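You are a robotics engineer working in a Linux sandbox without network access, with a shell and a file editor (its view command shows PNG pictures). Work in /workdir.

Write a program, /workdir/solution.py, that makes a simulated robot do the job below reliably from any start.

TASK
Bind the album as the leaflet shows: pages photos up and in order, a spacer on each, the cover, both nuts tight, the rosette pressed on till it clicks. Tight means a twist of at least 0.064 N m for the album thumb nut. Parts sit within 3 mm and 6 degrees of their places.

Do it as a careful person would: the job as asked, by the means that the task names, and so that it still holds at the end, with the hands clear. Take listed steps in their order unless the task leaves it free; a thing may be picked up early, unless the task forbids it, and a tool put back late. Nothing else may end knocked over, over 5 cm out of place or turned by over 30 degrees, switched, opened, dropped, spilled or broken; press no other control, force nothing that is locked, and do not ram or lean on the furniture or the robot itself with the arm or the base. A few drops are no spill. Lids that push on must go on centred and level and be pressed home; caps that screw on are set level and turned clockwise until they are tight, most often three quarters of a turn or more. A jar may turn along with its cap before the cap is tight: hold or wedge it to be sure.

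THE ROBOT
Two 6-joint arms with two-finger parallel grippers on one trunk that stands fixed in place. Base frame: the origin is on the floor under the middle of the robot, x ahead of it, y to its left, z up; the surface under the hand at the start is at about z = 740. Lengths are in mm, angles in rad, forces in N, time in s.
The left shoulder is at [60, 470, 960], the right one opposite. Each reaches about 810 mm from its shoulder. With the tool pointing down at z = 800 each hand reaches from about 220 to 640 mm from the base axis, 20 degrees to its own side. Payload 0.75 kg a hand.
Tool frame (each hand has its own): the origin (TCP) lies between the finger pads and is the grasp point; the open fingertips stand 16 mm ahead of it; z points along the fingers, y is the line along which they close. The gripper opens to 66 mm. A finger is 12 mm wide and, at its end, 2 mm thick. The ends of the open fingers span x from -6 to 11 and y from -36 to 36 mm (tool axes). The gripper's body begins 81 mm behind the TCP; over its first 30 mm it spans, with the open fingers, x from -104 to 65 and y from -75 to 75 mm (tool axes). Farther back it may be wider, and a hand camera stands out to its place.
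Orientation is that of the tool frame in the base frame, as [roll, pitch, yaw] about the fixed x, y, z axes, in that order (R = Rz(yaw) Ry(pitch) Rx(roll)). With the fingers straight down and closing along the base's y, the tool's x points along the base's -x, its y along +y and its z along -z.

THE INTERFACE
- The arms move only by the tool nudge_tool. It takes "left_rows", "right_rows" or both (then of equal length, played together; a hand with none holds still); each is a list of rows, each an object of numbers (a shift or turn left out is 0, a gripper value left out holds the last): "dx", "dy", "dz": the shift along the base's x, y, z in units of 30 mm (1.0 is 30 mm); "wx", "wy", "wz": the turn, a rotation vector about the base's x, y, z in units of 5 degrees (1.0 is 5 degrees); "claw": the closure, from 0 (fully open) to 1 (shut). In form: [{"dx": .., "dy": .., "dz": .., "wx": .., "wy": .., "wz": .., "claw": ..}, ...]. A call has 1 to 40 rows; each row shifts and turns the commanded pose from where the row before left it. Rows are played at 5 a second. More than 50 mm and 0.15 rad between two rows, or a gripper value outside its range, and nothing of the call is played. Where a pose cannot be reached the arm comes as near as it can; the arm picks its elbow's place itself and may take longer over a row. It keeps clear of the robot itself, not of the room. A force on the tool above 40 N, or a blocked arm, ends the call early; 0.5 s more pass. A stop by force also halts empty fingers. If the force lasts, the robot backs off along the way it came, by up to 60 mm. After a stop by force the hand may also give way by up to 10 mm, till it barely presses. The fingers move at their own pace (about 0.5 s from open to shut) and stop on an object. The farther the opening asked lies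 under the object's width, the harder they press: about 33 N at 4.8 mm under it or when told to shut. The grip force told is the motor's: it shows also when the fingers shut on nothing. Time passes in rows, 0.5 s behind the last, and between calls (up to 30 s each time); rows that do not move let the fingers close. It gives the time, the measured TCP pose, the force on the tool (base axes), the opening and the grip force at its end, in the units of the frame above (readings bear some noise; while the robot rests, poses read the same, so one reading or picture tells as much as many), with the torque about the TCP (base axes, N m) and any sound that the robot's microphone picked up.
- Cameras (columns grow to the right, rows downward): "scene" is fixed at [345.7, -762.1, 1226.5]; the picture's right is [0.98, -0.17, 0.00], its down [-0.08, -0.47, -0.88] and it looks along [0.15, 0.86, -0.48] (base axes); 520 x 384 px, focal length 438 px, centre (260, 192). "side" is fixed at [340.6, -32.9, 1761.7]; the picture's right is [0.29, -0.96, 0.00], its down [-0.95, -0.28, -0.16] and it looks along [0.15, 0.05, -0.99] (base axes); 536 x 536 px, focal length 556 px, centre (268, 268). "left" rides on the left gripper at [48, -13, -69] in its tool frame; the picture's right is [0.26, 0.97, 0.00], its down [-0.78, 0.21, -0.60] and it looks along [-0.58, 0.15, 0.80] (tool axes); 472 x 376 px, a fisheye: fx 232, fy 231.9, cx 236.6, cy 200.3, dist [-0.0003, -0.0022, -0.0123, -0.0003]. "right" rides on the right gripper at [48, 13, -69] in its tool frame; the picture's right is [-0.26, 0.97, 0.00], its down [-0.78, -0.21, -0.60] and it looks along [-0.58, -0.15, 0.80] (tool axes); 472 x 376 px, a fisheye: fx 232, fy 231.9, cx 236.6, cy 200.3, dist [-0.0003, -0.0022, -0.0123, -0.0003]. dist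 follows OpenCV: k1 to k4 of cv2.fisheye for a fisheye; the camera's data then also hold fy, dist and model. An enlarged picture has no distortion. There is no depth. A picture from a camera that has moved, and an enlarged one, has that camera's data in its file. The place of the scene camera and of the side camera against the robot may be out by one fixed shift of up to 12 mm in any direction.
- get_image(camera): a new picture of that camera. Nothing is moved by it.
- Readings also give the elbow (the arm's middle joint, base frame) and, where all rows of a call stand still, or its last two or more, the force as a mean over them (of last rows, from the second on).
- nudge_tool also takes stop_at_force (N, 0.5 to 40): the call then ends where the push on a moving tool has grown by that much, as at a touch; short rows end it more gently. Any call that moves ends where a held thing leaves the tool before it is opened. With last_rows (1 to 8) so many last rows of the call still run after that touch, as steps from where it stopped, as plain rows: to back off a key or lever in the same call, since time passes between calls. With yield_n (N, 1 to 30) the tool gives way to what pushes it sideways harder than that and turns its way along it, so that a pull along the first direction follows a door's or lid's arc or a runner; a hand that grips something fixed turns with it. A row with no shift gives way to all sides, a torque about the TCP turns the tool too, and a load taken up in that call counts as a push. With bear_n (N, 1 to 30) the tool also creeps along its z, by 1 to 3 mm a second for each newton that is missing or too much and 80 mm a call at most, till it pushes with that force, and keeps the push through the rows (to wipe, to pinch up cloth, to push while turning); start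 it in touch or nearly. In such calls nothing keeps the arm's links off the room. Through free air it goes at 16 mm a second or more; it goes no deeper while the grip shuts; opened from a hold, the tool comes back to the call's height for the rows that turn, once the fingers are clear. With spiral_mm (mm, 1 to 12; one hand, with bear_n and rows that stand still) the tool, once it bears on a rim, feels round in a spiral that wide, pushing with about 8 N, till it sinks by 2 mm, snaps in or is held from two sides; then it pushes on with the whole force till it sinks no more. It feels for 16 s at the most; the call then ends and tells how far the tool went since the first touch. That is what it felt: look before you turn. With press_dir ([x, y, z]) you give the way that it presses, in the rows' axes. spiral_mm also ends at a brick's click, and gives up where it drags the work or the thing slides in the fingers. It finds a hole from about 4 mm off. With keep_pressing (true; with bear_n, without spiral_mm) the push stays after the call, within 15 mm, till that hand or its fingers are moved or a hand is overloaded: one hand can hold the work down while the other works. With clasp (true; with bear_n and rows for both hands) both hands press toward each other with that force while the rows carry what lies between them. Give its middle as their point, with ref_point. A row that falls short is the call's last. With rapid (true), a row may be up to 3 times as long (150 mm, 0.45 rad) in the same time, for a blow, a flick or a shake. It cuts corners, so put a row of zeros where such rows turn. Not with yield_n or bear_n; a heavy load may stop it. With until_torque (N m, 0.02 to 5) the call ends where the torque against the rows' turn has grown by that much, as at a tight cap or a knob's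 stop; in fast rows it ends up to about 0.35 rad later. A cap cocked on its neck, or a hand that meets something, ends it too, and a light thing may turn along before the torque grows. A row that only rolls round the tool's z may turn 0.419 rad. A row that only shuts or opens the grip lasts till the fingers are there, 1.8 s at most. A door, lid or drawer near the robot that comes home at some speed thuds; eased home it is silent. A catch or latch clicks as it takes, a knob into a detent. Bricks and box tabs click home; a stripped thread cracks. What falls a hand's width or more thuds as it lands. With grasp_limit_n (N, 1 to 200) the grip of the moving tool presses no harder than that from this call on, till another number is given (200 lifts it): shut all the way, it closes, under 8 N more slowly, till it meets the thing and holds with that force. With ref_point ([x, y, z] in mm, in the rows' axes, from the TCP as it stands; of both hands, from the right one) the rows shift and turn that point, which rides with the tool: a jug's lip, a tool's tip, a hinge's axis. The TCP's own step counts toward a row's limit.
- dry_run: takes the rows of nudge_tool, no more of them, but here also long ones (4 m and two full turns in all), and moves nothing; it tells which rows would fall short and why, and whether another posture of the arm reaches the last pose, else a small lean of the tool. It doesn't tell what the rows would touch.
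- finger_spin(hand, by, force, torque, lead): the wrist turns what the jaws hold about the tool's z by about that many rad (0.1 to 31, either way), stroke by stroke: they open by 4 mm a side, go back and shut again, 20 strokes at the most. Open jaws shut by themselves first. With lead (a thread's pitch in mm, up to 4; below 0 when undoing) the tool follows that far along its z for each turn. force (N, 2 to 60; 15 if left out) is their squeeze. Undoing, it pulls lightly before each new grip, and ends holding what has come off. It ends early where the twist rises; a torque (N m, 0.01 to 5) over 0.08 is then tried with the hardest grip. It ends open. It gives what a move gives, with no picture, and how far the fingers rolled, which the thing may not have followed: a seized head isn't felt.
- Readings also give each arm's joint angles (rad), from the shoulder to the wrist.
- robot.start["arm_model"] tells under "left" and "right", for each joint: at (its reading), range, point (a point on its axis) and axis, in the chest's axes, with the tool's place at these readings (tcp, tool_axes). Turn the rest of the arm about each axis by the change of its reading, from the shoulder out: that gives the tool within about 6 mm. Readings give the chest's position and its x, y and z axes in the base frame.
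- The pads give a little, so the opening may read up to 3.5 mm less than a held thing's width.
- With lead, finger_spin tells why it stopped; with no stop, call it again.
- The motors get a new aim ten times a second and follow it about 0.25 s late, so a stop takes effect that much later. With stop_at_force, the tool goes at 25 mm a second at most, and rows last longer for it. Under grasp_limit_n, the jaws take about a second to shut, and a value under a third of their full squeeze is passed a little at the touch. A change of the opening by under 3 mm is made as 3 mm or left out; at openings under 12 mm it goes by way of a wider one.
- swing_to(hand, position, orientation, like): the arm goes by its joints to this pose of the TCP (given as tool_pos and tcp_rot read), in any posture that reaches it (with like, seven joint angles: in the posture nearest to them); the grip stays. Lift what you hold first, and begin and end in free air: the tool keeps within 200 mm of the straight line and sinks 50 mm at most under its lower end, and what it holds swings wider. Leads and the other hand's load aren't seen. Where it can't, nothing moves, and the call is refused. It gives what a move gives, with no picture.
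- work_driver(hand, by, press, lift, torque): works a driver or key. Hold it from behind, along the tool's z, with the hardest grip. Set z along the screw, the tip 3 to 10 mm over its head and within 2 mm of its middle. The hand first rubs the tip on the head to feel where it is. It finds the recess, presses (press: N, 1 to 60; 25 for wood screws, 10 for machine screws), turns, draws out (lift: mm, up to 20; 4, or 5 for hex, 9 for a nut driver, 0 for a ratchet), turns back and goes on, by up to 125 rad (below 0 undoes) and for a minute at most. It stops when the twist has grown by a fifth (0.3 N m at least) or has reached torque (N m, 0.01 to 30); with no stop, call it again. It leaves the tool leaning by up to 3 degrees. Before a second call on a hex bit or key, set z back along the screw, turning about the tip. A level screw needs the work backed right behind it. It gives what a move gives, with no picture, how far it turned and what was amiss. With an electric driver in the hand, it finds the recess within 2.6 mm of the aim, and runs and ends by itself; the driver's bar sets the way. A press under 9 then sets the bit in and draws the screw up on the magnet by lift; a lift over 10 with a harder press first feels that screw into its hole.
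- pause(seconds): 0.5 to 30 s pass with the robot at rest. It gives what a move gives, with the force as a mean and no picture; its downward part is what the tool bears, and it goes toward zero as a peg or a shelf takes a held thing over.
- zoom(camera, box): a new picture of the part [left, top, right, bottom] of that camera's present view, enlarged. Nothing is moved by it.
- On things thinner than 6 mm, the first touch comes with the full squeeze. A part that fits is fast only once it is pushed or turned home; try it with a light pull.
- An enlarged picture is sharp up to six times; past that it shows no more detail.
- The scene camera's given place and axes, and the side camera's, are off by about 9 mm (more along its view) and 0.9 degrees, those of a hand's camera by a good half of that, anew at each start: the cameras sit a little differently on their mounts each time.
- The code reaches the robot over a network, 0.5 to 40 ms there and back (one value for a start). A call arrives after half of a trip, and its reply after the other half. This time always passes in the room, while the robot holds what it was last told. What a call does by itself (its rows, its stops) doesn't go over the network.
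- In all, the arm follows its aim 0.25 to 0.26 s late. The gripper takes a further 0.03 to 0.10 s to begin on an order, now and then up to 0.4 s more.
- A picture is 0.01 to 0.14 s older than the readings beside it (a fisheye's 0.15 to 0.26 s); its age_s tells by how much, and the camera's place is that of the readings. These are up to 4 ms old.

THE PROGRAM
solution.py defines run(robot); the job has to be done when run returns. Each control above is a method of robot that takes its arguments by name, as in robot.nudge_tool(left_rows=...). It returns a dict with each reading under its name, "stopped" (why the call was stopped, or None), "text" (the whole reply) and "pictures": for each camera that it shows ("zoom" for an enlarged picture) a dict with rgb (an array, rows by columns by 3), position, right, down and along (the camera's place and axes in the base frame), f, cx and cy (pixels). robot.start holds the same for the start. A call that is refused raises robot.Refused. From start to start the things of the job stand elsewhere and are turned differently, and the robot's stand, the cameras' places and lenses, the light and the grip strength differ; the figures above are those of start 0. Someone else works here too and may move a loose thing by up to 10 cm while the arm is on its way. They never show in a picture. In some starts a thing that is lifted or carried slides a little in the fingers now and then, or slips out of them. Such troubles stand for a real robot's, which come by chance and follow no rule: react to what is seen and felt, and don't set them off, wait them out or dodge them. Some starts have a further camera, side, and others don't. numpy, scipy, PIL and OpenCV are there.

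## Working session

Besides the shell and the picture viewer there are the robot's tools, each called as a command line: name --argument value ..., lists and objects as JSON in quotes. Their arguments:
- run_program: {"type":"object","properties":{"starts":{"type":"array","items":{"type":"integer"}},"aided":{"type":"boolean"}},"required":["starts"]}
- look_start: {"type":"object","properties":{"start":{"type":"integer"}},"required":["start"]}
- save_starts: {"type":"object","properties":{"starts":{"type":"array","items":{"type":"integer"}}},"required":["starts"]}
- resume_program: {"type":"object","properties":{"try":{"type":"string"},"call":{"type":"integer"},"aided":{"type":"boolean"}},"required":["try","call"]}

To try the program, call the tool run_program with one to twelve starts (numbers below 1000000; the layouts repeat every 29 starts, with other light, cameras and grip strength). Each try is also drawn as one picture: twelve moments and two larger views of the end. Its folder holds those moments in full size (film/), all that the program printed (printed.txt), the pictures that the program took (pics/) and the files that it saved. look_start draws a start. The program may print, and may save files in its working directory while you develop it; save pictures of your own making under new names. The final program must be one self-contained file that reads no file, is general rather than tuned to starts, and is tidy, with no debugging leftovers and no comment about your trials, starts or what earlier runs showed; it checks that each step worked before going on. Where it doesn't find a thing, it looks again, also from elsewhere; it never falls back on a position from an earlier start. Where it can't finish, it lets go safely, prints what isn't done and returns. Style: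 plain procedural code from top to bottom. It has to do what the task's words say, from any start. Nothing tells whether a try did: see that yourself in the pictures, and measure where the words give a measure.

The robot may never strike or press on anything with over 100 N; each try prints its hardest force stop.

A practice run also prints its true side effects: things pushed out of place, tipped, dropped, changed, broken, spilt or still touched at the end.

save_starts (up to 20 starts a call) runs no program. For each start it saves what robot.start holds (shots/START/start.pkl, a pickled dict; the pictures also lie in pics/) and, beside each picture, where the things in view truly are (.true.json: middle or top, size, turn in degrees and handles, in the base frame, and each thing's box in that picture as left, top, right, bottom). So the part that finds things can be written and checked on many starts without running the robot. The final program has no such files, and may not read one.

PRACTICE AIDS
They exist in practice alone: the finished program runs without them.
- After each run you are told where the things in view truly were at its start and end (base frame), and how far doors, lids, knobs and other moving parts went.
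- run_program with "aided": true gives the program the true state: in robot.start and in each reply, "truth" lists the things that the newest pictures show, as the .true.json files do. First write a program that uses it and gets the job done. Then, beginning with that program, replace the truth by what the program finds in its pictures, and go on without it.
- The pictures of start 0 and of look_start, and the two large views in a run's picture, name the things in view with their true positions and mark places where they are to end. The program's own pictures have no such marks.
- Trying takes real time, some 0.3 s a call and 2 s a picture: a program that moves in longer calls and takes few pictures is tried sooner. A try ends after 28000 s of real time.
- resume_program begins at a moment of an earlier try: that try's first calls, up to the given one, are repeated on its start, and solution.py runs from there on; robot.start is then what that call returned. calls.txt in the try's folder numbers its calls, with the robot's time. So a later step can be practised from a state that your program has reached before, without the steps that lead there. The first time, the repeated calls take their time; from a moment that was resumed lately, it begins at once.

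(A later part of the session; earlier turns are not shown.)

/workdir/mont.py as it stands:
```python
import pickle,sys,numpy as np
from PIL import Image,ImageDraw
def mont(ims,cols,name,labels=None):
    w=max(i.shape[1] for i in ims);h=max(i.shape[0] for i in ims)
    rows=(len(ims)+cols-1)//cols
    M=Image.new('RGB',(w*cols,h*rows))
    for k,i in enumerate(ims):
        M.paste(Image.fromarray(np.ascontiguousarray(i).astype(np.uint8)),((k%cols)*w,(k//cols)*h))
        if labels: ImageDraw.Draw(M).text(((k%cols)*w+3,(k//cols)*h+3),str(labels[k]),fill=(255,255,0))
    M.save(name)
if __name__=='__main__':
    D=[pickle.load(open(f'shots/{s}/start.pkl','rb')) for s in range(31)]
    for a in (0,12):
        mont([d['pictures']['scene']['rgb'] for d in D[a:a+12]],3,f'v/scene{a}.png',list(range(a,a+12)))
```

```bash
cd /workdir; cat d_work.py
```

```text
# ------------------------------------------------------------ looking round

def park(arm):
    if not arm.parked:
        travel(arm, base_pose(arm) @ leaning([320, arm.side * 290, BOARD_HEIGHT + 110], 0, 5), 100, opening=66)
        arm.parked = True


def call_up(arm):
    """Gives one arm the whole board."""
    for other in world.arms.values():
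        if other is not arm:
            park(other)
    arm.parked = False


def covers(pose, thing, margin=3):
    return (abs(apply(inv(thing.pose), pose[:3, 3])[:2]) < thing.kind.half + margin).all()


def settled(view, kind, pose):
    """A fitted pose, moved along the line of sight onto what the thing lies on, and level unless clearly not."""
    place, eye = pose[:3, 3], inv(view.board)[:3, 3]
    if not kind.round:
        if pose[2, 2] < np.cos(0.07):
            return pose
        return flat(*place[:2], place[2] if place[2] > floor_under(pose) + 2.5 else floor_under(pose), heading(pose))
    for _ in range(2):
        beyond = (abs(place[:2]) - BOARD_HALF).max()
        floor = 0 if beyond < -1 else TABLE if beyond > kind.half[0] + 1 else ASKEW
        if world.album is not None and (abs(apply(inv(world.album), place)[:2]) < (61, 29)).all():
            floor = world.stack
        place = place + (place + kind.thick * UP - eye) * (floor - place[2]) / (place[2] + kind.thick - eye[2])
    return flat(*place[:2], floor, heading(pose))


def take_stock(view, anywhere=False):
    """Looks for all things whose place is not known; if anywhere, also aslant and on top of others."""
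    for name, kind in KINDS.items():
        for height in (5, 18, 32) if anywhere else (5 * (not kind.round and name != 'back cover'),):
            missing = [thing for thing in world.things if thing.kind is kind and thing.pose is None]
            for score, pose in search(view, kind, flat(*inv(view.board)[:2, 3], height), 330) if missing else ():
                others = [thing for thing in world.things if thing.pose is not None and covers(pose, thing)]
                if not missing or score < 0.45 - 0.1 * anywhere or (abs(pose[:2, 3]) > BOARD_HALF + (150, 110)).any():
                    continue
                if others and not anywhere:
                    continue
                pose, quality = refine(view, kind, [pose], 3 + 3 * anywhere, 0.03 + 0.1 * anywhere)
                twin = any(thing.kind is kind and np.linalg.norm(gap(thing.pose, pose)[:2]) < 9 for thing in others)
                print('  found', name, round(score, 2), round(quality, 2), pose[:3, 3].round(1), np.degrees(heading(pose)).round(), twin)
                if quality > 0.86 - 0.1 * (anywhere and not kind.round) and not twin:
                    missing.pop(0).pose = settled(view, kind, pose)


def survey():
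    """Looks from one place after another till every thing has been seen."""
    for anywhere in (False, True):
        for x, y, lean in ((380, 260, 40), (540, 240, 33), (380, -50, 40), (380, -290, 40), (540, -280, 33),
                           (280, -120, 25), (300, -340, 20), (300, 120, 25), (500, -60, 33)):
            if all(thing.pose is not None for thing in world.things):
                return
            arm = world.arms['left' if y > 0 else 'right']
            poses = [base_pose(arm) @ leaning([x, y, BOARD_HEIGHT + 160 - 30 * anywhere], yaw, lean - less)
                     for yaw in (0, -0.3, -0.6) for less in (0, 10, 20)]
            call_up(arm)
            travel(arm, next(pose for pose in poses if strain(arm, pose) < 3), 160, opening=66)
            take_stock(look(arm), anywhere)
    if any(thing.pose is None for thing in world.things):
        raise Trouble('not found: ' + ', '.join(thing.name for thing in world.things if thing.pose is None))


def look_for(arm, thing):
    """Looks from above for a thing that has fallen or been moved near where the hand is."""
    arm.held = thing.pose = None
    grip(arm, 66)
    for height in (90, 140):
        if thing.pose is None:
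            tip = tip_pose(arm)
            travel(arm, raised(tip, max(height - tip[2, 3], 0)), height)
            view = look(arm)
            take_stock(view)
            take_stock(view, anywhere=True)


def sight(view, thing):
    """Finds a thing in a close view. False if it is no longer about where it was."""
    guesses = [pose for _, pose in search(view, thing.kind, thing.pose, 20, False)[:2]]
    pose, quality = refine(view, thing.kind, guesses, 3, 0.04) if guesses else (None, 0)
    print('  sight', thing.name, round(quality, 2), (gap(thing.pose, pose) * K).round(1) if guesses else '')
    if quality > 0.7:
        thing.pose = settled(view, thing.kind, pose)
    return quality > 0.7


# ------------------------------------------------------ taking and leaving

def holding(arm, kind):
    return abs(arm.opening - 2 * kind.half[1] + 1) < 4


def pick(arm, thing, hold):
    """Takes a thing, if it still lies where it was last seen."""
    kind = thing.kind
    call_up(arm)
    travel(arm, raised(grasp_pose(kind, thing.pose, hold), 22), opening=66)
    if not sight(look(arm), thing):
        look_for(arm, thing)
        return False
    goal = grasp_pose(kind, thing.pose, hold)
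    glide(arm, raised(goal, 6), opening=opening_for(kind))
    for _ in range(3):
        glide(arm, goal, 3, free=False)
        miss = gap(tip_pose(arm), goal)
        if miss[2] > -1.3 and np.linalg.norm(miss[:2]) < 2.5:
            break
    grip(arm, 0, kind.squeeze)
    print('  pick', thing.name, (miss * K).round(1), (gap(tip_pose(arm), goal) * K).round(1), arm.opening)
    if not holding(arm, kind):
        grip(arm, opening_for(kind))
        return False
    x, _, z = apply(inv(thing.pose @ flat(0, 0, 0, hold[2])), tip_pose(arm)[:3, 3])
    arm.held = arm.taken = inv(flat(0, 0, 0, hold[2]) @ leaning([x, 0, z], 0, hold[0]))
    world.in_hand = thing
    return True


def measure_hold(arm, thing):
    """Looks how the thing sits in the fingers, in which it may have pivoted. False if it is not there as it should be."""
    kind = thing.kind
    if not holding(arm, kind):
        return False
    view = world.view = look(arm)
    if kind.round:
        pose, quality = refine(view, kind, [view.tip @ arm.held], 0.3, 0.015)
    else:
        guesses = [view.tip @ frame(rot([0, pivot, 0]), 0) @ arm.held for pivot in np.linspace(-0.24, 0.24, 7)]
        pose, quality = refine(view, kind, guesses, 1, (0.015, 0.03))
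    print('  hold', round(quality, 2), (gap(np.eye(4), inv(view.tip @ arm.held) @ pose) * K).round(1), arm.opening)
    if quality < (0.35 if kind.round else 0.68):
        return False
    arm.held = inv(view.tip) @ pose
    return True


def lowest_finger(tip):
    return apply(tip, [[-4.9, 0, 0], [4.9, 0, 0]])[:, 2].min()


def let_go(arm, thing, pose):
    """Lowers the held thing till it or the fingers are just above a level pose, and opens them."""
    goal = pose @ inv(arm.held)
    goal = raised(goal, max(pose[2, 3] - lowest_finger(goal), 0) + 1)
    if goal[2, 3] < tip_pose(arm)[2, 3] - 1:
        glide(arm, goal, free=False)
    print('  release', (gap(pose, tip_pose(arm) @ arm.held) * K).round(1))
    grip(arm, min(2 * thing.kind.half[1] + 8, 66))
    arm.held, thing.pose = None, pose


def put_down(arm, thing, spot):
    """Leaves the held thing at a spot; if it has slipped out, looks where it lies."""
    arm.held = arm.taken
    if holding(arm, thing.kind):
        travel(arm, raised(spot @ inv(arm.held), 14))
    if holding(arm, thing.kind):
        let_go(arm, thing, spot)
    else:
        look_for(arm, thing)


# ---------------------------------------------------------------- the stack

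def layer_pose(kind, height):
    """Where a flat part belongs when its underside is at this height."""
    return world.album @ flat(0, POST_Y - kind.holes_y, height)


def lower_onto(arm, thing, goal, depth, sway=False):
    """Rehearses the way down to just over a pose of the held thing, then goes depth mm past that pose.

    Returns where the thing has got to, or None if it is not held properly."""
    bias = come_down(arm, raised(goal, 6) @ inv(arm.held))
    print('  above', (gap(goal, tip_pose(arm) @ arm.held) * K).round(1))
    if measure_hold(arm, thing):
        come_down(arm, raised(goal, 6) @ inv(arm.held), bias, 6 + depth, sway)
        if measure_hold(arm, thing):
            print('  in', sway, (gap(goal, tip_pose(arm) @ arm.held) * K).round(1))
            return tip_pose(arm) @ arm.held
    return None


def at_posts(kind, pose):
    """Of a flat part's two holes: the greater height, and the greater distance from the nearest post."""
    holes = apply(inv(world.album) @ pose, [[side * POST_X, kind.holes_y, 0] for side in (1, -1)])
    return holes[:, 2].max(), np.hypot(abs(holes[:, 0]) - POST_X, holes[:, 1] - POST_Y).max()


def thread(arm, thing, turn):
    """Brings the held part's holes over the posts and lowers it onto their tips. True once it is on both."""
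    kind = thing.kind
    travel(arm, layer_pose(kind, POST_TOP + 16) @ turn @ inv(arm.held))
    for dx, dy in ((0, 0), (0, 0), (0, 0), (0, 1), (0, -1), (1, 0), (-1, 0)):
        goal = flat(dx, dy, 0) @ layer_pose(kind, POST_TOP) @ turn
        if not measure_hold(arm, thing) or strain(arm, goal @ inv(arm.held)) > 20:
            return False
        reached = lower_onto(arm, thing, goal, 5, np.random.rand() < 0.5)
        if reached is None:
            return False
        height, miss = at_posts(kind, reached)
        if height < POST_TOP - 1.8 and miss < 3:
            return True
        glide(arm, raised(tip_pose(arm), 16))
    return False


def work_down(arm, thing, turn):
    """Works a threaded part past the ledges under the posts' threads, and leaves it on the stack."""
    kind = thing.kind
    for _ in range(3):
        wriggle(arm, layer_pose(kind, max(LEDGE - 4.5, world.stack - 1)) @ turn @ inv(arm.held))
        if not measure_hold(arm, thing):
            break
        print('  down', np.round(at_posts(kind, tip_pose(arm) @ arm.held), 1), (gap(layer_pose(kind, 0) @ turn, tip_pose(arm) @ arm.held) * K).round(1))
        if at_posts(kind, tip_pose(arm) @ arm.held)[0] < LEDGE - 0.9:
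            return let_go(arm, thing, layer_pose(kind, max(world.stack, 7)) @ turn)
        glide(arm, layer_pose(kind, LEDGE + 2.5) @ turn @ inv(arm.held), 3, free=False)
    let_go(arm, thing, layer_pose(kind, LEDGE + 2.5) @ turn)


def follow_album(view):
    """Takes the album's place from the tips of its posts, where both show."""
    (far, first), (near, second) = (find_brass(view, post_place(side)) for side in (1, -1))
    print('  posts', round(first, 2), round(second, 2), apply(inv(world.album), [far, near])[:, :2].round(1).tolist())
    shifts = np.array([far - post_place(1), near - post_place(-1)])
    if min(first, second) > 0.65 and abs(shifts).max() < 2.2 and np.linalg.norm(shifts[0] - shifts[1]) < 1.8:
        seen = flat(*(far + near)[:2] / 2, 0, np.arctan2(*(far - near)[1::-1])) @ flat(0, -POST_Y, 0)
        world.album = shifted(world.album, 0.5 * gap(world.album, seen))


def lies_flat(view, kind):
    """Whether a view shows a flat part on the stack, rather than caught on a post's ledge or tip."""
    guesses = [layer_pose(kind, world.stack)]
    for high in (LEDGE, POST_TOP):
        guesses += [layer_pose(kind, high - drop / 2) @ frame(rot([0, side * drop / 2 / POST_X, 0]), 0)
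                    for drop in np.arange(0, 0.85 * (high - world.stack), 6) for side in (1, -1)]
    pose, quality = refine(view, kind, guesses, 1, (0.01, 0.02), slide=1)
    height, miss = at_posts(kind, pose)
    spine = np.moveaxis(np.mgrid[-56:57:2, -6:7:2, 0:1][..., 0], 0, -1) + [0, kind.holes_y, kind.thick]
    colour = np.mean(likeness(sample(view.rgb, view.picture, view.board @ pose, spine), kind.zones[0][0], np.False_) > 0.3)
    print('  seated', round(quality, 2), round(colour, 2), round(height - world.stack, 1), round(miss, 1), (gap(guesses[0], pose) * K).round(1))
    return quality > 0.6 and colour > 0.4 and height < world.stack + 2.8 and miss < 3


def rub_down(kind):
    """Wriggles shut fingertips down between the posts, to free a part that has caught."""
    top = world.stack + kind.thick
    arm, pose = easiest(apply(world.album, [5, POST_Y, top]), (25, 31, 36))
    pose = raised(pose, top - lowest_finger(pose))
    call_up(arm)
    travel(arm, raised(pose, POST_TOP + 14 - top), opening=0)
    glide(arm, raised(pose, POST_TOP - world.stack))
    wriggle(arm, raised(pose, -2), 0.6)
    print('  rub', (gap(pose, tip_pose(arm)) * K).round(1))
    glide(arm, raised(pose, POST_TOP + 14 - top), 10)


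def settle_layer(arm, kind):
    """Checks, seen aslant, that a flat part lies flat on the stack, and rubs it down if it does not."""
    for attempt in range(4):
        if attempt:
            rub_down(kind)
        call_up(arm)
        travel(arm, world.album @ leaning([-20, 20 + 45 * arm.side, 62], 0, 38), 50, opening=0)
        view = look(arm)
        follow_album(view)
        if lies_flat(view, kind):
            return True
    return False


def stack_up(thing):
    """Threads one flat part onto the posts."""
    kind, seat = thing.kind, layer_pose(thing.kind, world.stack + 4)
    for _ in range(6):
        arm, hold = fetch(thing, lambda arm, hold: best_turn(arm, kind, seat, hold, None)[0])
        turn = inv(seat) @ best_turn(arm, kind, seat, hold, None)[1]
        if not thread(arm, thing, turn):
            put_down(arm, thing, thing.pose)
            continue
        work_down(arm, thing, turn)
        if settle_layer(arm, kind):
            thing.bound, thing.pose = True, layer_pose(kind, world.stack)
            world.stack += kind.thick
            return
        look_for(arm, thing)
    raise Trouble('the %s could not be threaded' % thing.name)


def fetch(thing, cost_at_goal):
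    """Gets a thing into the hand that is to fit it, handing it over where need be: (arm, hold)."""
    for _ in range(8):
        survey()
        arm, hold, thing.pose, spot = plan(thing, cost_at_goal, set_down=thing.kind.round and thing.pose[2, 3] == ASKEW)
        if pick(arm, thing, hold):
            if spot is None:
                return arm, hold
            put_down(arm, thing, spot)
    raise Trouble('the %s could not be picked up' % thing.name)


# ----------------------------------------------------------------- the nuts

def post_place(side):
    return apply(world.album, [side * POST_X, POST_Y, POST_TOP])


def circling(arm, post, turn, sink, step):
    """Motor aims that carry the hand clockwise round a post, step rad a row, bearing down by sink mm."""
    tip = tip_pose(arm)
    tip = raised(tip @ flat(0, apply(inv(tip), post)[1], 0), -sink)
    path = [joints_for(arm, flat(*post, -angle) @ flat(*-post) @ tip) for angle in np.linspace(0, max(turn, 0.05), 12)]
    return aims_for(arm, spaced(arm, [arm.q] + path[1:], 30, step))[0]


def twist_in(arm, reply):
    """The twist against a clockwise turn, from the torque on the wrist's last joint."""
    axis = forward(arm, arm.q)[:3, 2]
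    return np.array(reply[arm.name + '_torque']) @ axis / axis[2]


def start_nut(arm, thing, side, lean):
    """Sets the held nut on a post and gives it its first turn. Returns the post's place, or None."""
    yaws = stroke_yaws(arm, post_place(side), lean)
    travel(arm, flat(*post_place(side), yaws[0]) @ flat(-28, 0, 18) @ inv(arm.held))
    if not measure_hold(arm, thing):
        return None
    post, score = find_brass(world.view, post_place(side))
    print('  post', round(score, 2), (post - post_place(side)).round(1), len(yaws))
    post = post if score > 0.65 else post_place(side)
    glide(arm, flat(*post, yaws[0]) @ flat(0, 0, 20) @ inv(arm.held), 10)
    for _ in range(5):
        reached = lower_onto(arm, thing, flat(*post, yaws[0]), 4)
        if reached is None:
            return None
        if np.linalg.norm(reached[:2, 3] - post[:2]) < 1.5:
            aims = circling(arm, post, yaws[0] - yaws[-1], 3, 0.06)
            r = play(arm, aims, [None] * len(aims))
            print('  started', (tip_pose(arm) @ arm.held)[:3, 3] - post, nut_truth(r))
            arm.held = None
            return post
        glide(arm, raised(tip_pose(arm), 16))
    return None


def find_nut_on(arm, post, turned):
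    """Opens the fingers and looks at the nut between them. Returns the post's place under it, or None."""
    grip(arm, 32)
    swing(arm, arm.q - hang(arm, arm.q)[0])
    foot = flat(*post[:2], max(POST_TOP - 1.5 - PITCH * turned / (2 * np.pi), world.stack))
    view = look(arm)
    pose, quality = refine(view, KINDS['nut'], [foot], 0.5, 0.01)
    print('  nut', round(quality, 2), (gap(foot, pose) * K).round(1), refine(view, KINDS['nut'], [foot], 4, 0.01)[0][2, 3].round(1), round(turned / 6.283, 2), nut_truth(REC[-1][2]))
    return np.r_[pose[:2, 3], POST_TOP] if quality > 0.5 else None


def grasp_anew(arm, post, yaws, lean):
    """Opens the fingers, goes back round the nut to the first of the yaws and grips it hard."""
    back = [yaw for yaw in yaws[:0:-1] if yaw > heading(tip_pose(arm))] + [yaws[0]]
    path = [joints_for(arm, round_grasp(post, yaw, lean)) for yaw in back]
    aims = [arm.aim] + aims_for(arm, spaced(arm, [arm.q] + path, 30, 0.14))[0]
    play(arm, aims + aims[-1:] * 2, [28] * (len(aims) + 1) + [10], grasp_limit_n=200)
    print('   shut', (gap(round_grasp(post, yaws[0], lean), tip_pose(arm)) * K).round(0)[:3], arm.opening, end='')
    return holding(arm, KINDS['nut'])


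def feel_twist(arm, post):
    """Turns the nut on in small steps. Returns a twist that at least three of them have met."""
    aims = circling(arm, post, 0.42, 1, 0.028)
    twists = [twist_in(arm, play(arm, aims[k:k + 3], [None] * 3)) for k in range(0, len(aims) - 2, 3)]
    print('  feel', np.round(twists, 2), nut_truth(REC[-1][2]))
    return sorted(twists)[-3]


def run_down(arm, post, lean):
    """Turns a nut that sits on its post, stroke by stroke, till it is tight. False if it comes off."""
    turned, loose, strokes = 0, [0.0], 0
    while turned < 11 * 2 * np.pi and strokes < 160:
        stopped = not arm.sure
        if strokes % 8 == 0 or stopped:
            post = find_nut_on(arm, post, turned)
            if post is None:
                return False
            yaws = stroke_yaws(arm, post, lean)
        strokes += 1
        if not grasp_anew(arm, post, yaws, lean):
            arm.sure = False
            continue
        start = heading(tip_pose(arm))
        if turned > 4 * 2 * np.pi and stopped or turned > 6.5 * 2 * np.pi:
            if feel_twist(arm, post) - np.median(loose) > TIGHT and holding(arm, KINDS['nut']):
                return True
        aims = circling(arm, post, heading(tip_pose(arm)) - yaws[-1], *((3, 0.06) if turned < 2 else (1, 0.11)))
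        options = {'until_torque': 0.1} if turned > 4 * 2 * np.pi else {}
        reply = play(arm, aims, [None] * len(aims), **options)
        loose.append(twist_in(arm, reply))
        turned += start - heading(tip_pose(arm))
        print('  turn', np.degrees(start - heading(tip_pose(arm))).round(), round(loose[-1], 2), reply['clock'], nut_truth(reply))
    raise Trouble('a nut does not get tight')


def screw_on(thing, side):
    """Screws a nut down tight on the far or the near post."""
    def cost_at_goal(arm, hold):
        count = len(stroke_yaws(arm, post_place(side), hold[0]))
        return 80 / count if count > 6 else np.inf

    for _ in range(6):
        arm, hold = fetch(thing, cost_at_goal)
        post = start_nut(arm, thing, side, hold[0])
        if post is None:
            put_down(arm, thing, thing.pose)
        elif run_down(arm, post, hold[0]):
            grip(arm, 32)
            thing.bound, thing.pose = True, flat(*post[:2], world.stack)
            return
        else:
            look_for(arm, thing)
    raise Trouble('a nut could not be screwed on')


# -------------------------------------------------------------- the rosette

def press(arm, seat, lean):
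    """Puts two fingertips on the rosette, beside its pearl, and bears down harder and harder till it snaps."""
    tip = seat @ leaning([5, 0, 10 + 4.9 * np.sin(np.radians(lean))], 0, lean)
    glide(arm, raised(tip, 12), opening=13)
    bias = come_down(arm, raised(tip, 7))
    come_down(arm, raised(tip, 7), bias, 8)
    rest, height = arm.aim, tip_pose(arm)[2, 3]
    print('  touch', (gap(tip, tip_pose(arm)) * K).round(1))
    levers = np.array([height - tip_pose(arm, arm.q + 1e-3 * e)[2, 3] for e in np.eye(6)])
    for force in (8, 13, 18, 22, 26, 29, 32, 35):
        if world.snapped:
            break
        reply = play(arm, [rest + levers * force / STIFFNESS] * 3, [None] * 3)
        print('  press', force, reply[arm.name + '_force'], (gap(tip, tip_pose(arm)) * K).round(1), nut_truth(reply))
        if reply['stopped'] or reply[arm.name + '_force'][2] > 29:
            break
    play(arm, [rest] * 2, [None] * 2)
    glide(arm, raised(tip, 22), 8, free=False)


def set_on_stud(arm, thing, seat):
    """Leaves the held rosette on the stud. Returns its pose there, or None if it is not on it."""
    travel(arm, seat @ flat(-32, 0, 22) @ inv(arm.held))
    if not measure_hold(arm, thing):
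        return None
    stud, score = find_brass(world.view, seat[:3, 3] + 5 * UP)
    print('  stud', round(score, 2), (stud - seat[:3, 3]).round(1))
    if score > 0.65:
        seat = flat(*stud[:2], seat[2, 3], heading(seat))
    glide(arm, raised(seat, 22) @ inv(arm.held), 10)
    for _ in range(4):
        reached = lower_onto(arm, thing, raised(seat, 6), 6)
        if reached is None:
            return None
        if world.snapped or reached[2, 3] < seat[2, 3] + 3 and np.linalg.norm(gap(seat, reached)[:2]) < 2.5:
            grip(arm, 38)
            arm.held = None
            glide(arm, raised(tip_pose(arm), 14), 4, free=False)
            return seat
        glide(arm, raised(tip_pose(arm), 16))
    return None


def press_on(thing):
    """Sets the rosette on the cover's stud and presses it home."""
    kind, stud = thing.kind, world.album @ flat(0, STUD_Y, world.stack)
    for _ in range(6):
        arm, hold = fetch(thing, lambda arm, hold: best_turn(arm, kind, stud, hold, None)[0])
        world.snapped = False
        seat = set_on_stud(arm, thing, best_turn(arm, kind, stud, hold, None)[1])
        if seat is None:
            put_down(arm, thing, thing.pose)
            continue
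        for _ in range(3):
            if not world.snapped:
                press(arm, seat, hold[0])
            thing.pose = seat
            travel(arm, raised(grasp_pose(kind, seat, hold), 22), 50, opening=66)
            if not sight(look(arm), thing) or np.linalg.norm(gap(seat, thing.pose)[:2]) > 3:
                break
            if world.snapped:
                thing.bound = True
                return
        look_for(arm, thing)
    raise Trouble('the rosette could not be pressed on')


# ------------------------------------------------------------------ the job

def prepare():
    """Calibrates both arms, finds all parts and takes a close look at the back cover."""
    set_up(world.arms['right'])
    park(world.arms['right'])
    set_up(world.arms['left'])
    survey()
    for thing in world.things[1:12]:
        x, y = (52, 24) if thing.name == 'spacer' else (30, 20)
        world.rails += [(thing.pose @ flat(side * x, 0, 0), (2, y), 7) for side in (1, -1)]
    spacers = [thing for thing in world.things if thing.name == 'spacer']
    for thing, pose in zip(spacers, sorted((thing.pose for thing in spacers), key=lambda pose: abs(pose[1, 3]))):
        thing.pose = pose
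    back, arm = world.things[0], world.arms['left']
    world.jig = back.pose
    for _ in range(4):
        survey()
        back.pose = flat(*back.pose[:2, 3], 0, np.arctan(np.tan(heading(back.pose))))
        call_up(arm)
        travel(arm, back.pose @ leaning([-10, 10, 60], -0.4, 36))
        if sight(look(arm), back):
            back.bound, world.album = True, flat(*back.pose[:2, 3], 0, heading(back.pose))
            return
        look_for(arm, back)
    raise Trouble('the back cover could not be made out')


def assemble():
    *layers, far_nut, near_nut, rosette = world.things[1:]
    for thing in layers:
        if not thing.bound:
            stack_up(thing)
    if not far_nut.bound:
        screw_on(far_nut, 1)
    if not near_nut.bound:
        screw_on(near_nut, -1)
    press_on(rosette)


def withdraw():
    """Puts back what a hand still holds, and takes both hands away."""
    for arm in world.arms.values():
        if arm.held is not None:
            put_down(arm, world.in_hand, world.in_hand.pose)
        if arm.seen_at is not None:
            grip(arm, max(arm.opening, 40))
            park(arm)


def run(robot):
    world.robot = robot
    world.arms = {name: make_arm(robot.start, name) for name in ('right', 'left')}
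    names = ['back cover'] + [name for colour in PAGE_ORDER for name in (colour + ' page', 'spacer')]
    world.things = [SimpleNamespace(name=name, kind=KINDS[name], pose=None, bound=False)
                    for name in names + ['front cover', 'nut', 'nut', 'rosette']]
    note(robot.start)
    try:
        prepare()
        assemble()
    except (Trouble, robot.Refused) as trouble:
        print('Stopped:', trouble)
    withdraw()
    left = [thing.name for thing in world.things[1:] if not thing.bound]
    print('Not done: ' + ', '.join(left) if left else 'The album is bound.')
```

```bash
cd /workdir; cat dbg.py
```

```text
import pickle, time, traceback, copy, os
np.set_printoptions(suppress=True, linewidth=200, precision=2)
K = np.array([1, 1, 1, 1000, 1000, 1000])
REC, VIEWS, STATES, T0 = [], [], {}, time.time()


class Proxy:
    def __init__(s, robot):
        s.r = robot; s.start = robot.start; s.Refused = robot.Refused; s.n = 0

    def __getattr__(s, k):
        f = getattr(s.r, k)
        def g(**kw):
            r = f(**kw); s.n += 1
            REC.append((k, kw, r))
            t = r.get('text', '')
            extra = [l for l in t.split('\n') if l and not l.startswith(('left_', 'right_', 'chest', 'clock', 'left joints', 'right joints', 'truth'))]
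            extra = [l for l in extra if not l.startswith('stops so far')]
            if extra and k not in ('get_image', 'zoom'):
                print('   [call %d %s] %s' % (s.n, k, ' | '.join(extra)[:300]))
            return r
        return g


def checkpoint(tag):
    d = {k: v for k, v in vars(world).items() if k not in ('robot', 'view')}
    STATES[world.robot.n] = pickle.dumps(d)
    print('CHECKPOINT', tag, 'call', world.robot.n, 'real', round(time.time() - T0))


def _wrap(name):
    f = globals()[name]
    def g(*a, **kw):
        r = f(*a, **kw); checkpoint(name + ' ' + getattr(a[0], 'name', '') if a else name); return r
    globals()[name] = g


for _n in ('prepare', 'stack_up', 'screw_on', 'press_on'):
    if _n in globals(): _wrap(_n)
_locate, _refine = locate, refine
def locate(arm, picture):
    v = _locate(arm, picture); v.n = world.robot.n; v.arm = arm.name; v.fits = []; VIEWS.append(v); return v
def refine(view, kind, pose, *a, **kw):
    r = _refine(view, kind, pose, *a, **kw)
    if hasattr(view, 'fits'): view.fits.append(([n for n in KINDS if KINDS[n] is kind][0], pose, a, r))
    return r


_run = run
def run(robot):
    t0 = time.time()
    p = Proxy(robot)
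    try:
        if 'RESUME' in globals():
            vars(world).update(pickle.loads(pickle.load(open('/workdir/runs/%s/states.pkl' % RESUME[0], 'rb'))[RESUME[3] if len(RESUME) > 3 else RESUME[1]]))
            world.robot = p; p.n = RESUME[1]
            for t in world.things: t.kind = KINDS[t.name]
            if len(RESUME) > 3:
                note(robot.start)
                for a in world.arms.values(): a.sure = False; a.aim = a.q - hang(a, a.q)[0]
            globals()[RESUME[2]]()
        else:
            _run(p)
    except Exception:
        print(traceback.format_exc()[-900:])
    print('calls', p.n, 'real', round(time.time() - t0), time.strftime('%H:%M', time.gmtime(t0)), time.strftime('%H:%M'), '\n' + '.' * 1500)
    for v in VIEWS: v.rgb = v.rgb.astype(np.float16)
    pickle.dump(dict(start=robot.start, rec=REC, views=VIEWS), open('rec.pkl', 'wb'))
    pickle.dump(STATES, open('states.pkl', 'wb'))


def nut_truth(r):
    t = [t for t in r.get('truth', []) if ('nut' in t['name'] or 'rosette' in t['name']) and t['centre'][2] > 770]
    c = [t for t in r.get('truth', []) if 'back cover' in t['name']]
    return ' '.join('%s %d %d |' % (np.array(t['centre'], int), t['yaw'], t['tilt']) for t in t + c)
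```

```bash
cd /workdir; cat t52.py; cat lib.py; ls runs | tail -12; grep -h "posts\|seated" runs/033_start27/printed.txt | head -40
```

```text
from lib import *
A=pickle.load(open('arms.pkl','rb'))
def seen(arm,pic,tip,pts,opening):
    arm.opening=opening
    img=without_fingers(arm,pic,np.ones(pic['rgb'].shape,np.float32))
    return np.isfinite(sample(img,pic,inv(tip@arm.mount),pts[None])[0,:,0])
ring=circle(0,0,0,4,8)[0]
for side in ('left','right'):
  res=[]
  for opening in (66,):
   for x in (-60,-45,-30,-15,0):
    for y in (-10,-5,0,5,10,15):
     for yaw in (-0.2,0,0.2):
      for z in (52,64):
        tip=leaning([x,y,z],yaw,33);o=[]
        for name,arm,pic,album in A:
            if name!=side: continue
            posts=seen(arm,pic,tip,np.concatenate([ring+[s*40,20,38] for s in (1,-1)]),opening).mean()
            e=[seen(arm,pic,tip,KINDS['red page'].edges[0]+[0,0,h],opening).mean() for h in (3,26)]
            o.append([posts]+e+[strain(arm,album@tip)])
        o=np.array(o);res.append((o[:,0].min()+o[:,1:3].mean(),x,y,yaw,z,o[:,:3].min(0),o[:,3].max()))
  res.sort(key=lambda r:-r[0])
  for x in (-60,-45,-30,-15,0):
    for r in [r for r in res if r[1]==x][:3]: print(side,r[1:])
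import pickle,time,sys
exec(open('/workdir/a_core.py').read()+open('/workdir/b_see.py').read()+open('/workdir/c_plan.py').read())
from mont import mont
np.set_printoptions(suppress=True,linewidth=200,precision=2)
K=np.array([1,1,1,1000,1000,1000])
def rect(v,pose,hx,hy,res=.25):
    xs=np.arange(hx,-hx-1e-6,-res);ys=np.arange(hy,-hy-1e-6,-res)
    P=np.stack(np.broadcast_arrays(xs[:,None],ys[None,:],0.),-1)
    return np.nan_to_num(sample(v.rgb,v.picture,v.board@pose,P)).clip(0,255).astype(np.uint8)
def draw(v,kind,pose,res=.25,m=12):
    z=kind.edges[0][0,2];hx,hy=kind.half+m
    I=rect(v,pose@flat(0,0,z),hx,hy,res)
    cam=inv(v.board@pose)[:3,3]
    for p in kind.edges[0]:
        p=cam+(p-cam)*(z-cam[2])/(p[2]-cam[2]);I[int(round((hx-p[0])/res)),int(round((hy-p[1])/res))]=(0,255,255)
    return I
def old(run):
    X=pickle.load(open(f'runs/{run}/rec.pkl','rb'))['extra'];g={}
    for e in X:
        v=e[2]
        if not hasattr(v,'locked'): continue
        raw=v.picture['rgb'].astype(np.float32)
        g.setdefault(e[1],np.nansum(v.rgb,(0,1))/raw.sum((0,1)))
        v.rgb=without_fingers(SimpleNamespace(opening=v.opening,mount=inv(v.tip)@inv(v.board)),v.picture,raw*g[e[1]])
    return [e for e in X if hasattr(e[2],'locked')]
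def load(run):
    X=pickle.load(open(f'runs/{run}/rec.pkl','rb'))
    for v in X['views']: v.rgb=v.rgb.astype(np.float32)
    return X,{v.n:v for v in X['views']}
032_start16
032_start27
032_start6
032_start8
033_start1
033_start11
033_start13
033_start16
033_start27
033_start3
033_start6
033_start8
  posts 0.85 -0.0 [[40.0, 20.4], [-43.8, 22.2]]
  seated 1.0 0.48 1.2 1.2 [ 0.1  1.   1.2 -8.8 -4.7 -4.8]
  posts 0.86 -0.0 [[40.6, 19.6], [-45.0, 15.0]]
  seated 0.94 0.54 0.6 1.0 [-0.5  0.6  0.5 -3.7  3.5 -7.3]
  posts 0.79 0.0 [[38.6, 21.2], [-43.6, 22.0]]
  seated 1.0 0.58 1.0 0.7 [ -0.1   0.3   0.6  -6.2  12.4 -10.6]
  posts 0.85 -0.0 [[38.4, 20.4], [-45.0, 15.4]]
  seated 0.92 0.57 0.3 1.0 [-0.1 -0.7  0.1 -1.4  4.6 -5.9]
  posts 0.76 0.0 [[39.0, 20.4], [-43.8, 17.0]]
  seated 1.0 0.56 1.0 1.2 [ -1.    0.4   0.5  -2.4  14.8 -11.6]
  posts 0.77 0.0 [[39.6, 19.8], [-43.2, 17.2]]
  seated 0.98 0.59 0.6 0.6 [ 0.2 -0.2  0.5 -2.6  2.3  7.4]
  posts 0.77 -0.0 [[38.2, 21.0], [-45.0, 15.0]]
  seated 0.96 0.5 1.1 1.5 [-0.5  1.3  1.1 -6.5  4.  -2.4]
  posts 0.88 0.0 [[39.2, 20.4], [-44.0, 22.0]]
  seated 1.0 0.61 0.5 1.7 [ 1.3 -1.1  0.  -1.  12.9 -1.5]
  posts 0.67 0.0 [[37.8, 21.2], [-42.4, 22.0]]
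  seated 0.99 0.57 5.6 6.2 [-4.8  4.   5.3  5.1 -4.  -0.4]
  posts 0.66 -0.0 [[37.8, 21.2], [-45.0, 15.0]]
  seated 0.97 0.57 5.7 5.9 [-4.1  4.1  5.5  5.9 -1.7  2.1]
  posts 0.66 -0.0 [[37.8, 21.2], [-45.0, 15.0]]
  seated 0.99 0.58 5.5 6.1 [-4.5  4.1  5.3  5.7 -1.6  1.5]
  posts 0.66 0.0 [[37.8, 21.0], [-43.2, 17.2]]
  seated 1.0 0.58 5.3 4.9 [-4.1  2.7  5.1  5.9  3.5 -2.6]
  posts 0.67 -0.0 [[38.0, 21.2], [-42.6, 22.2]]
  seated 1.0 0.59 5.2 5.2 [-3.9  3.4  5.1  6.1  0.4 -1. ]
  posts 0.65 -0.0 [[37.8, 21.2], [-45.0, 15.0]]
  seated 0.99 0.59 1.0 2.0 [-1.6  1.1  1.  -7.8  3.3 -3.2]
  posts 0.88 -0.0 [[39.8, 20.0], [-45.0, 15.0]]
  seated 1.0 0.63 0.8 0.9 [  0.4  -0.4   0.3  -4.2  12.3 -10. ]
  posts 0.79 0.0 [[39.0, 19.2], [-45.0, 15.0]]
  seated 0.96 0.68 2.1 2.1 [-2.  -0.8  2.   0.6  2.1  0.3]
```

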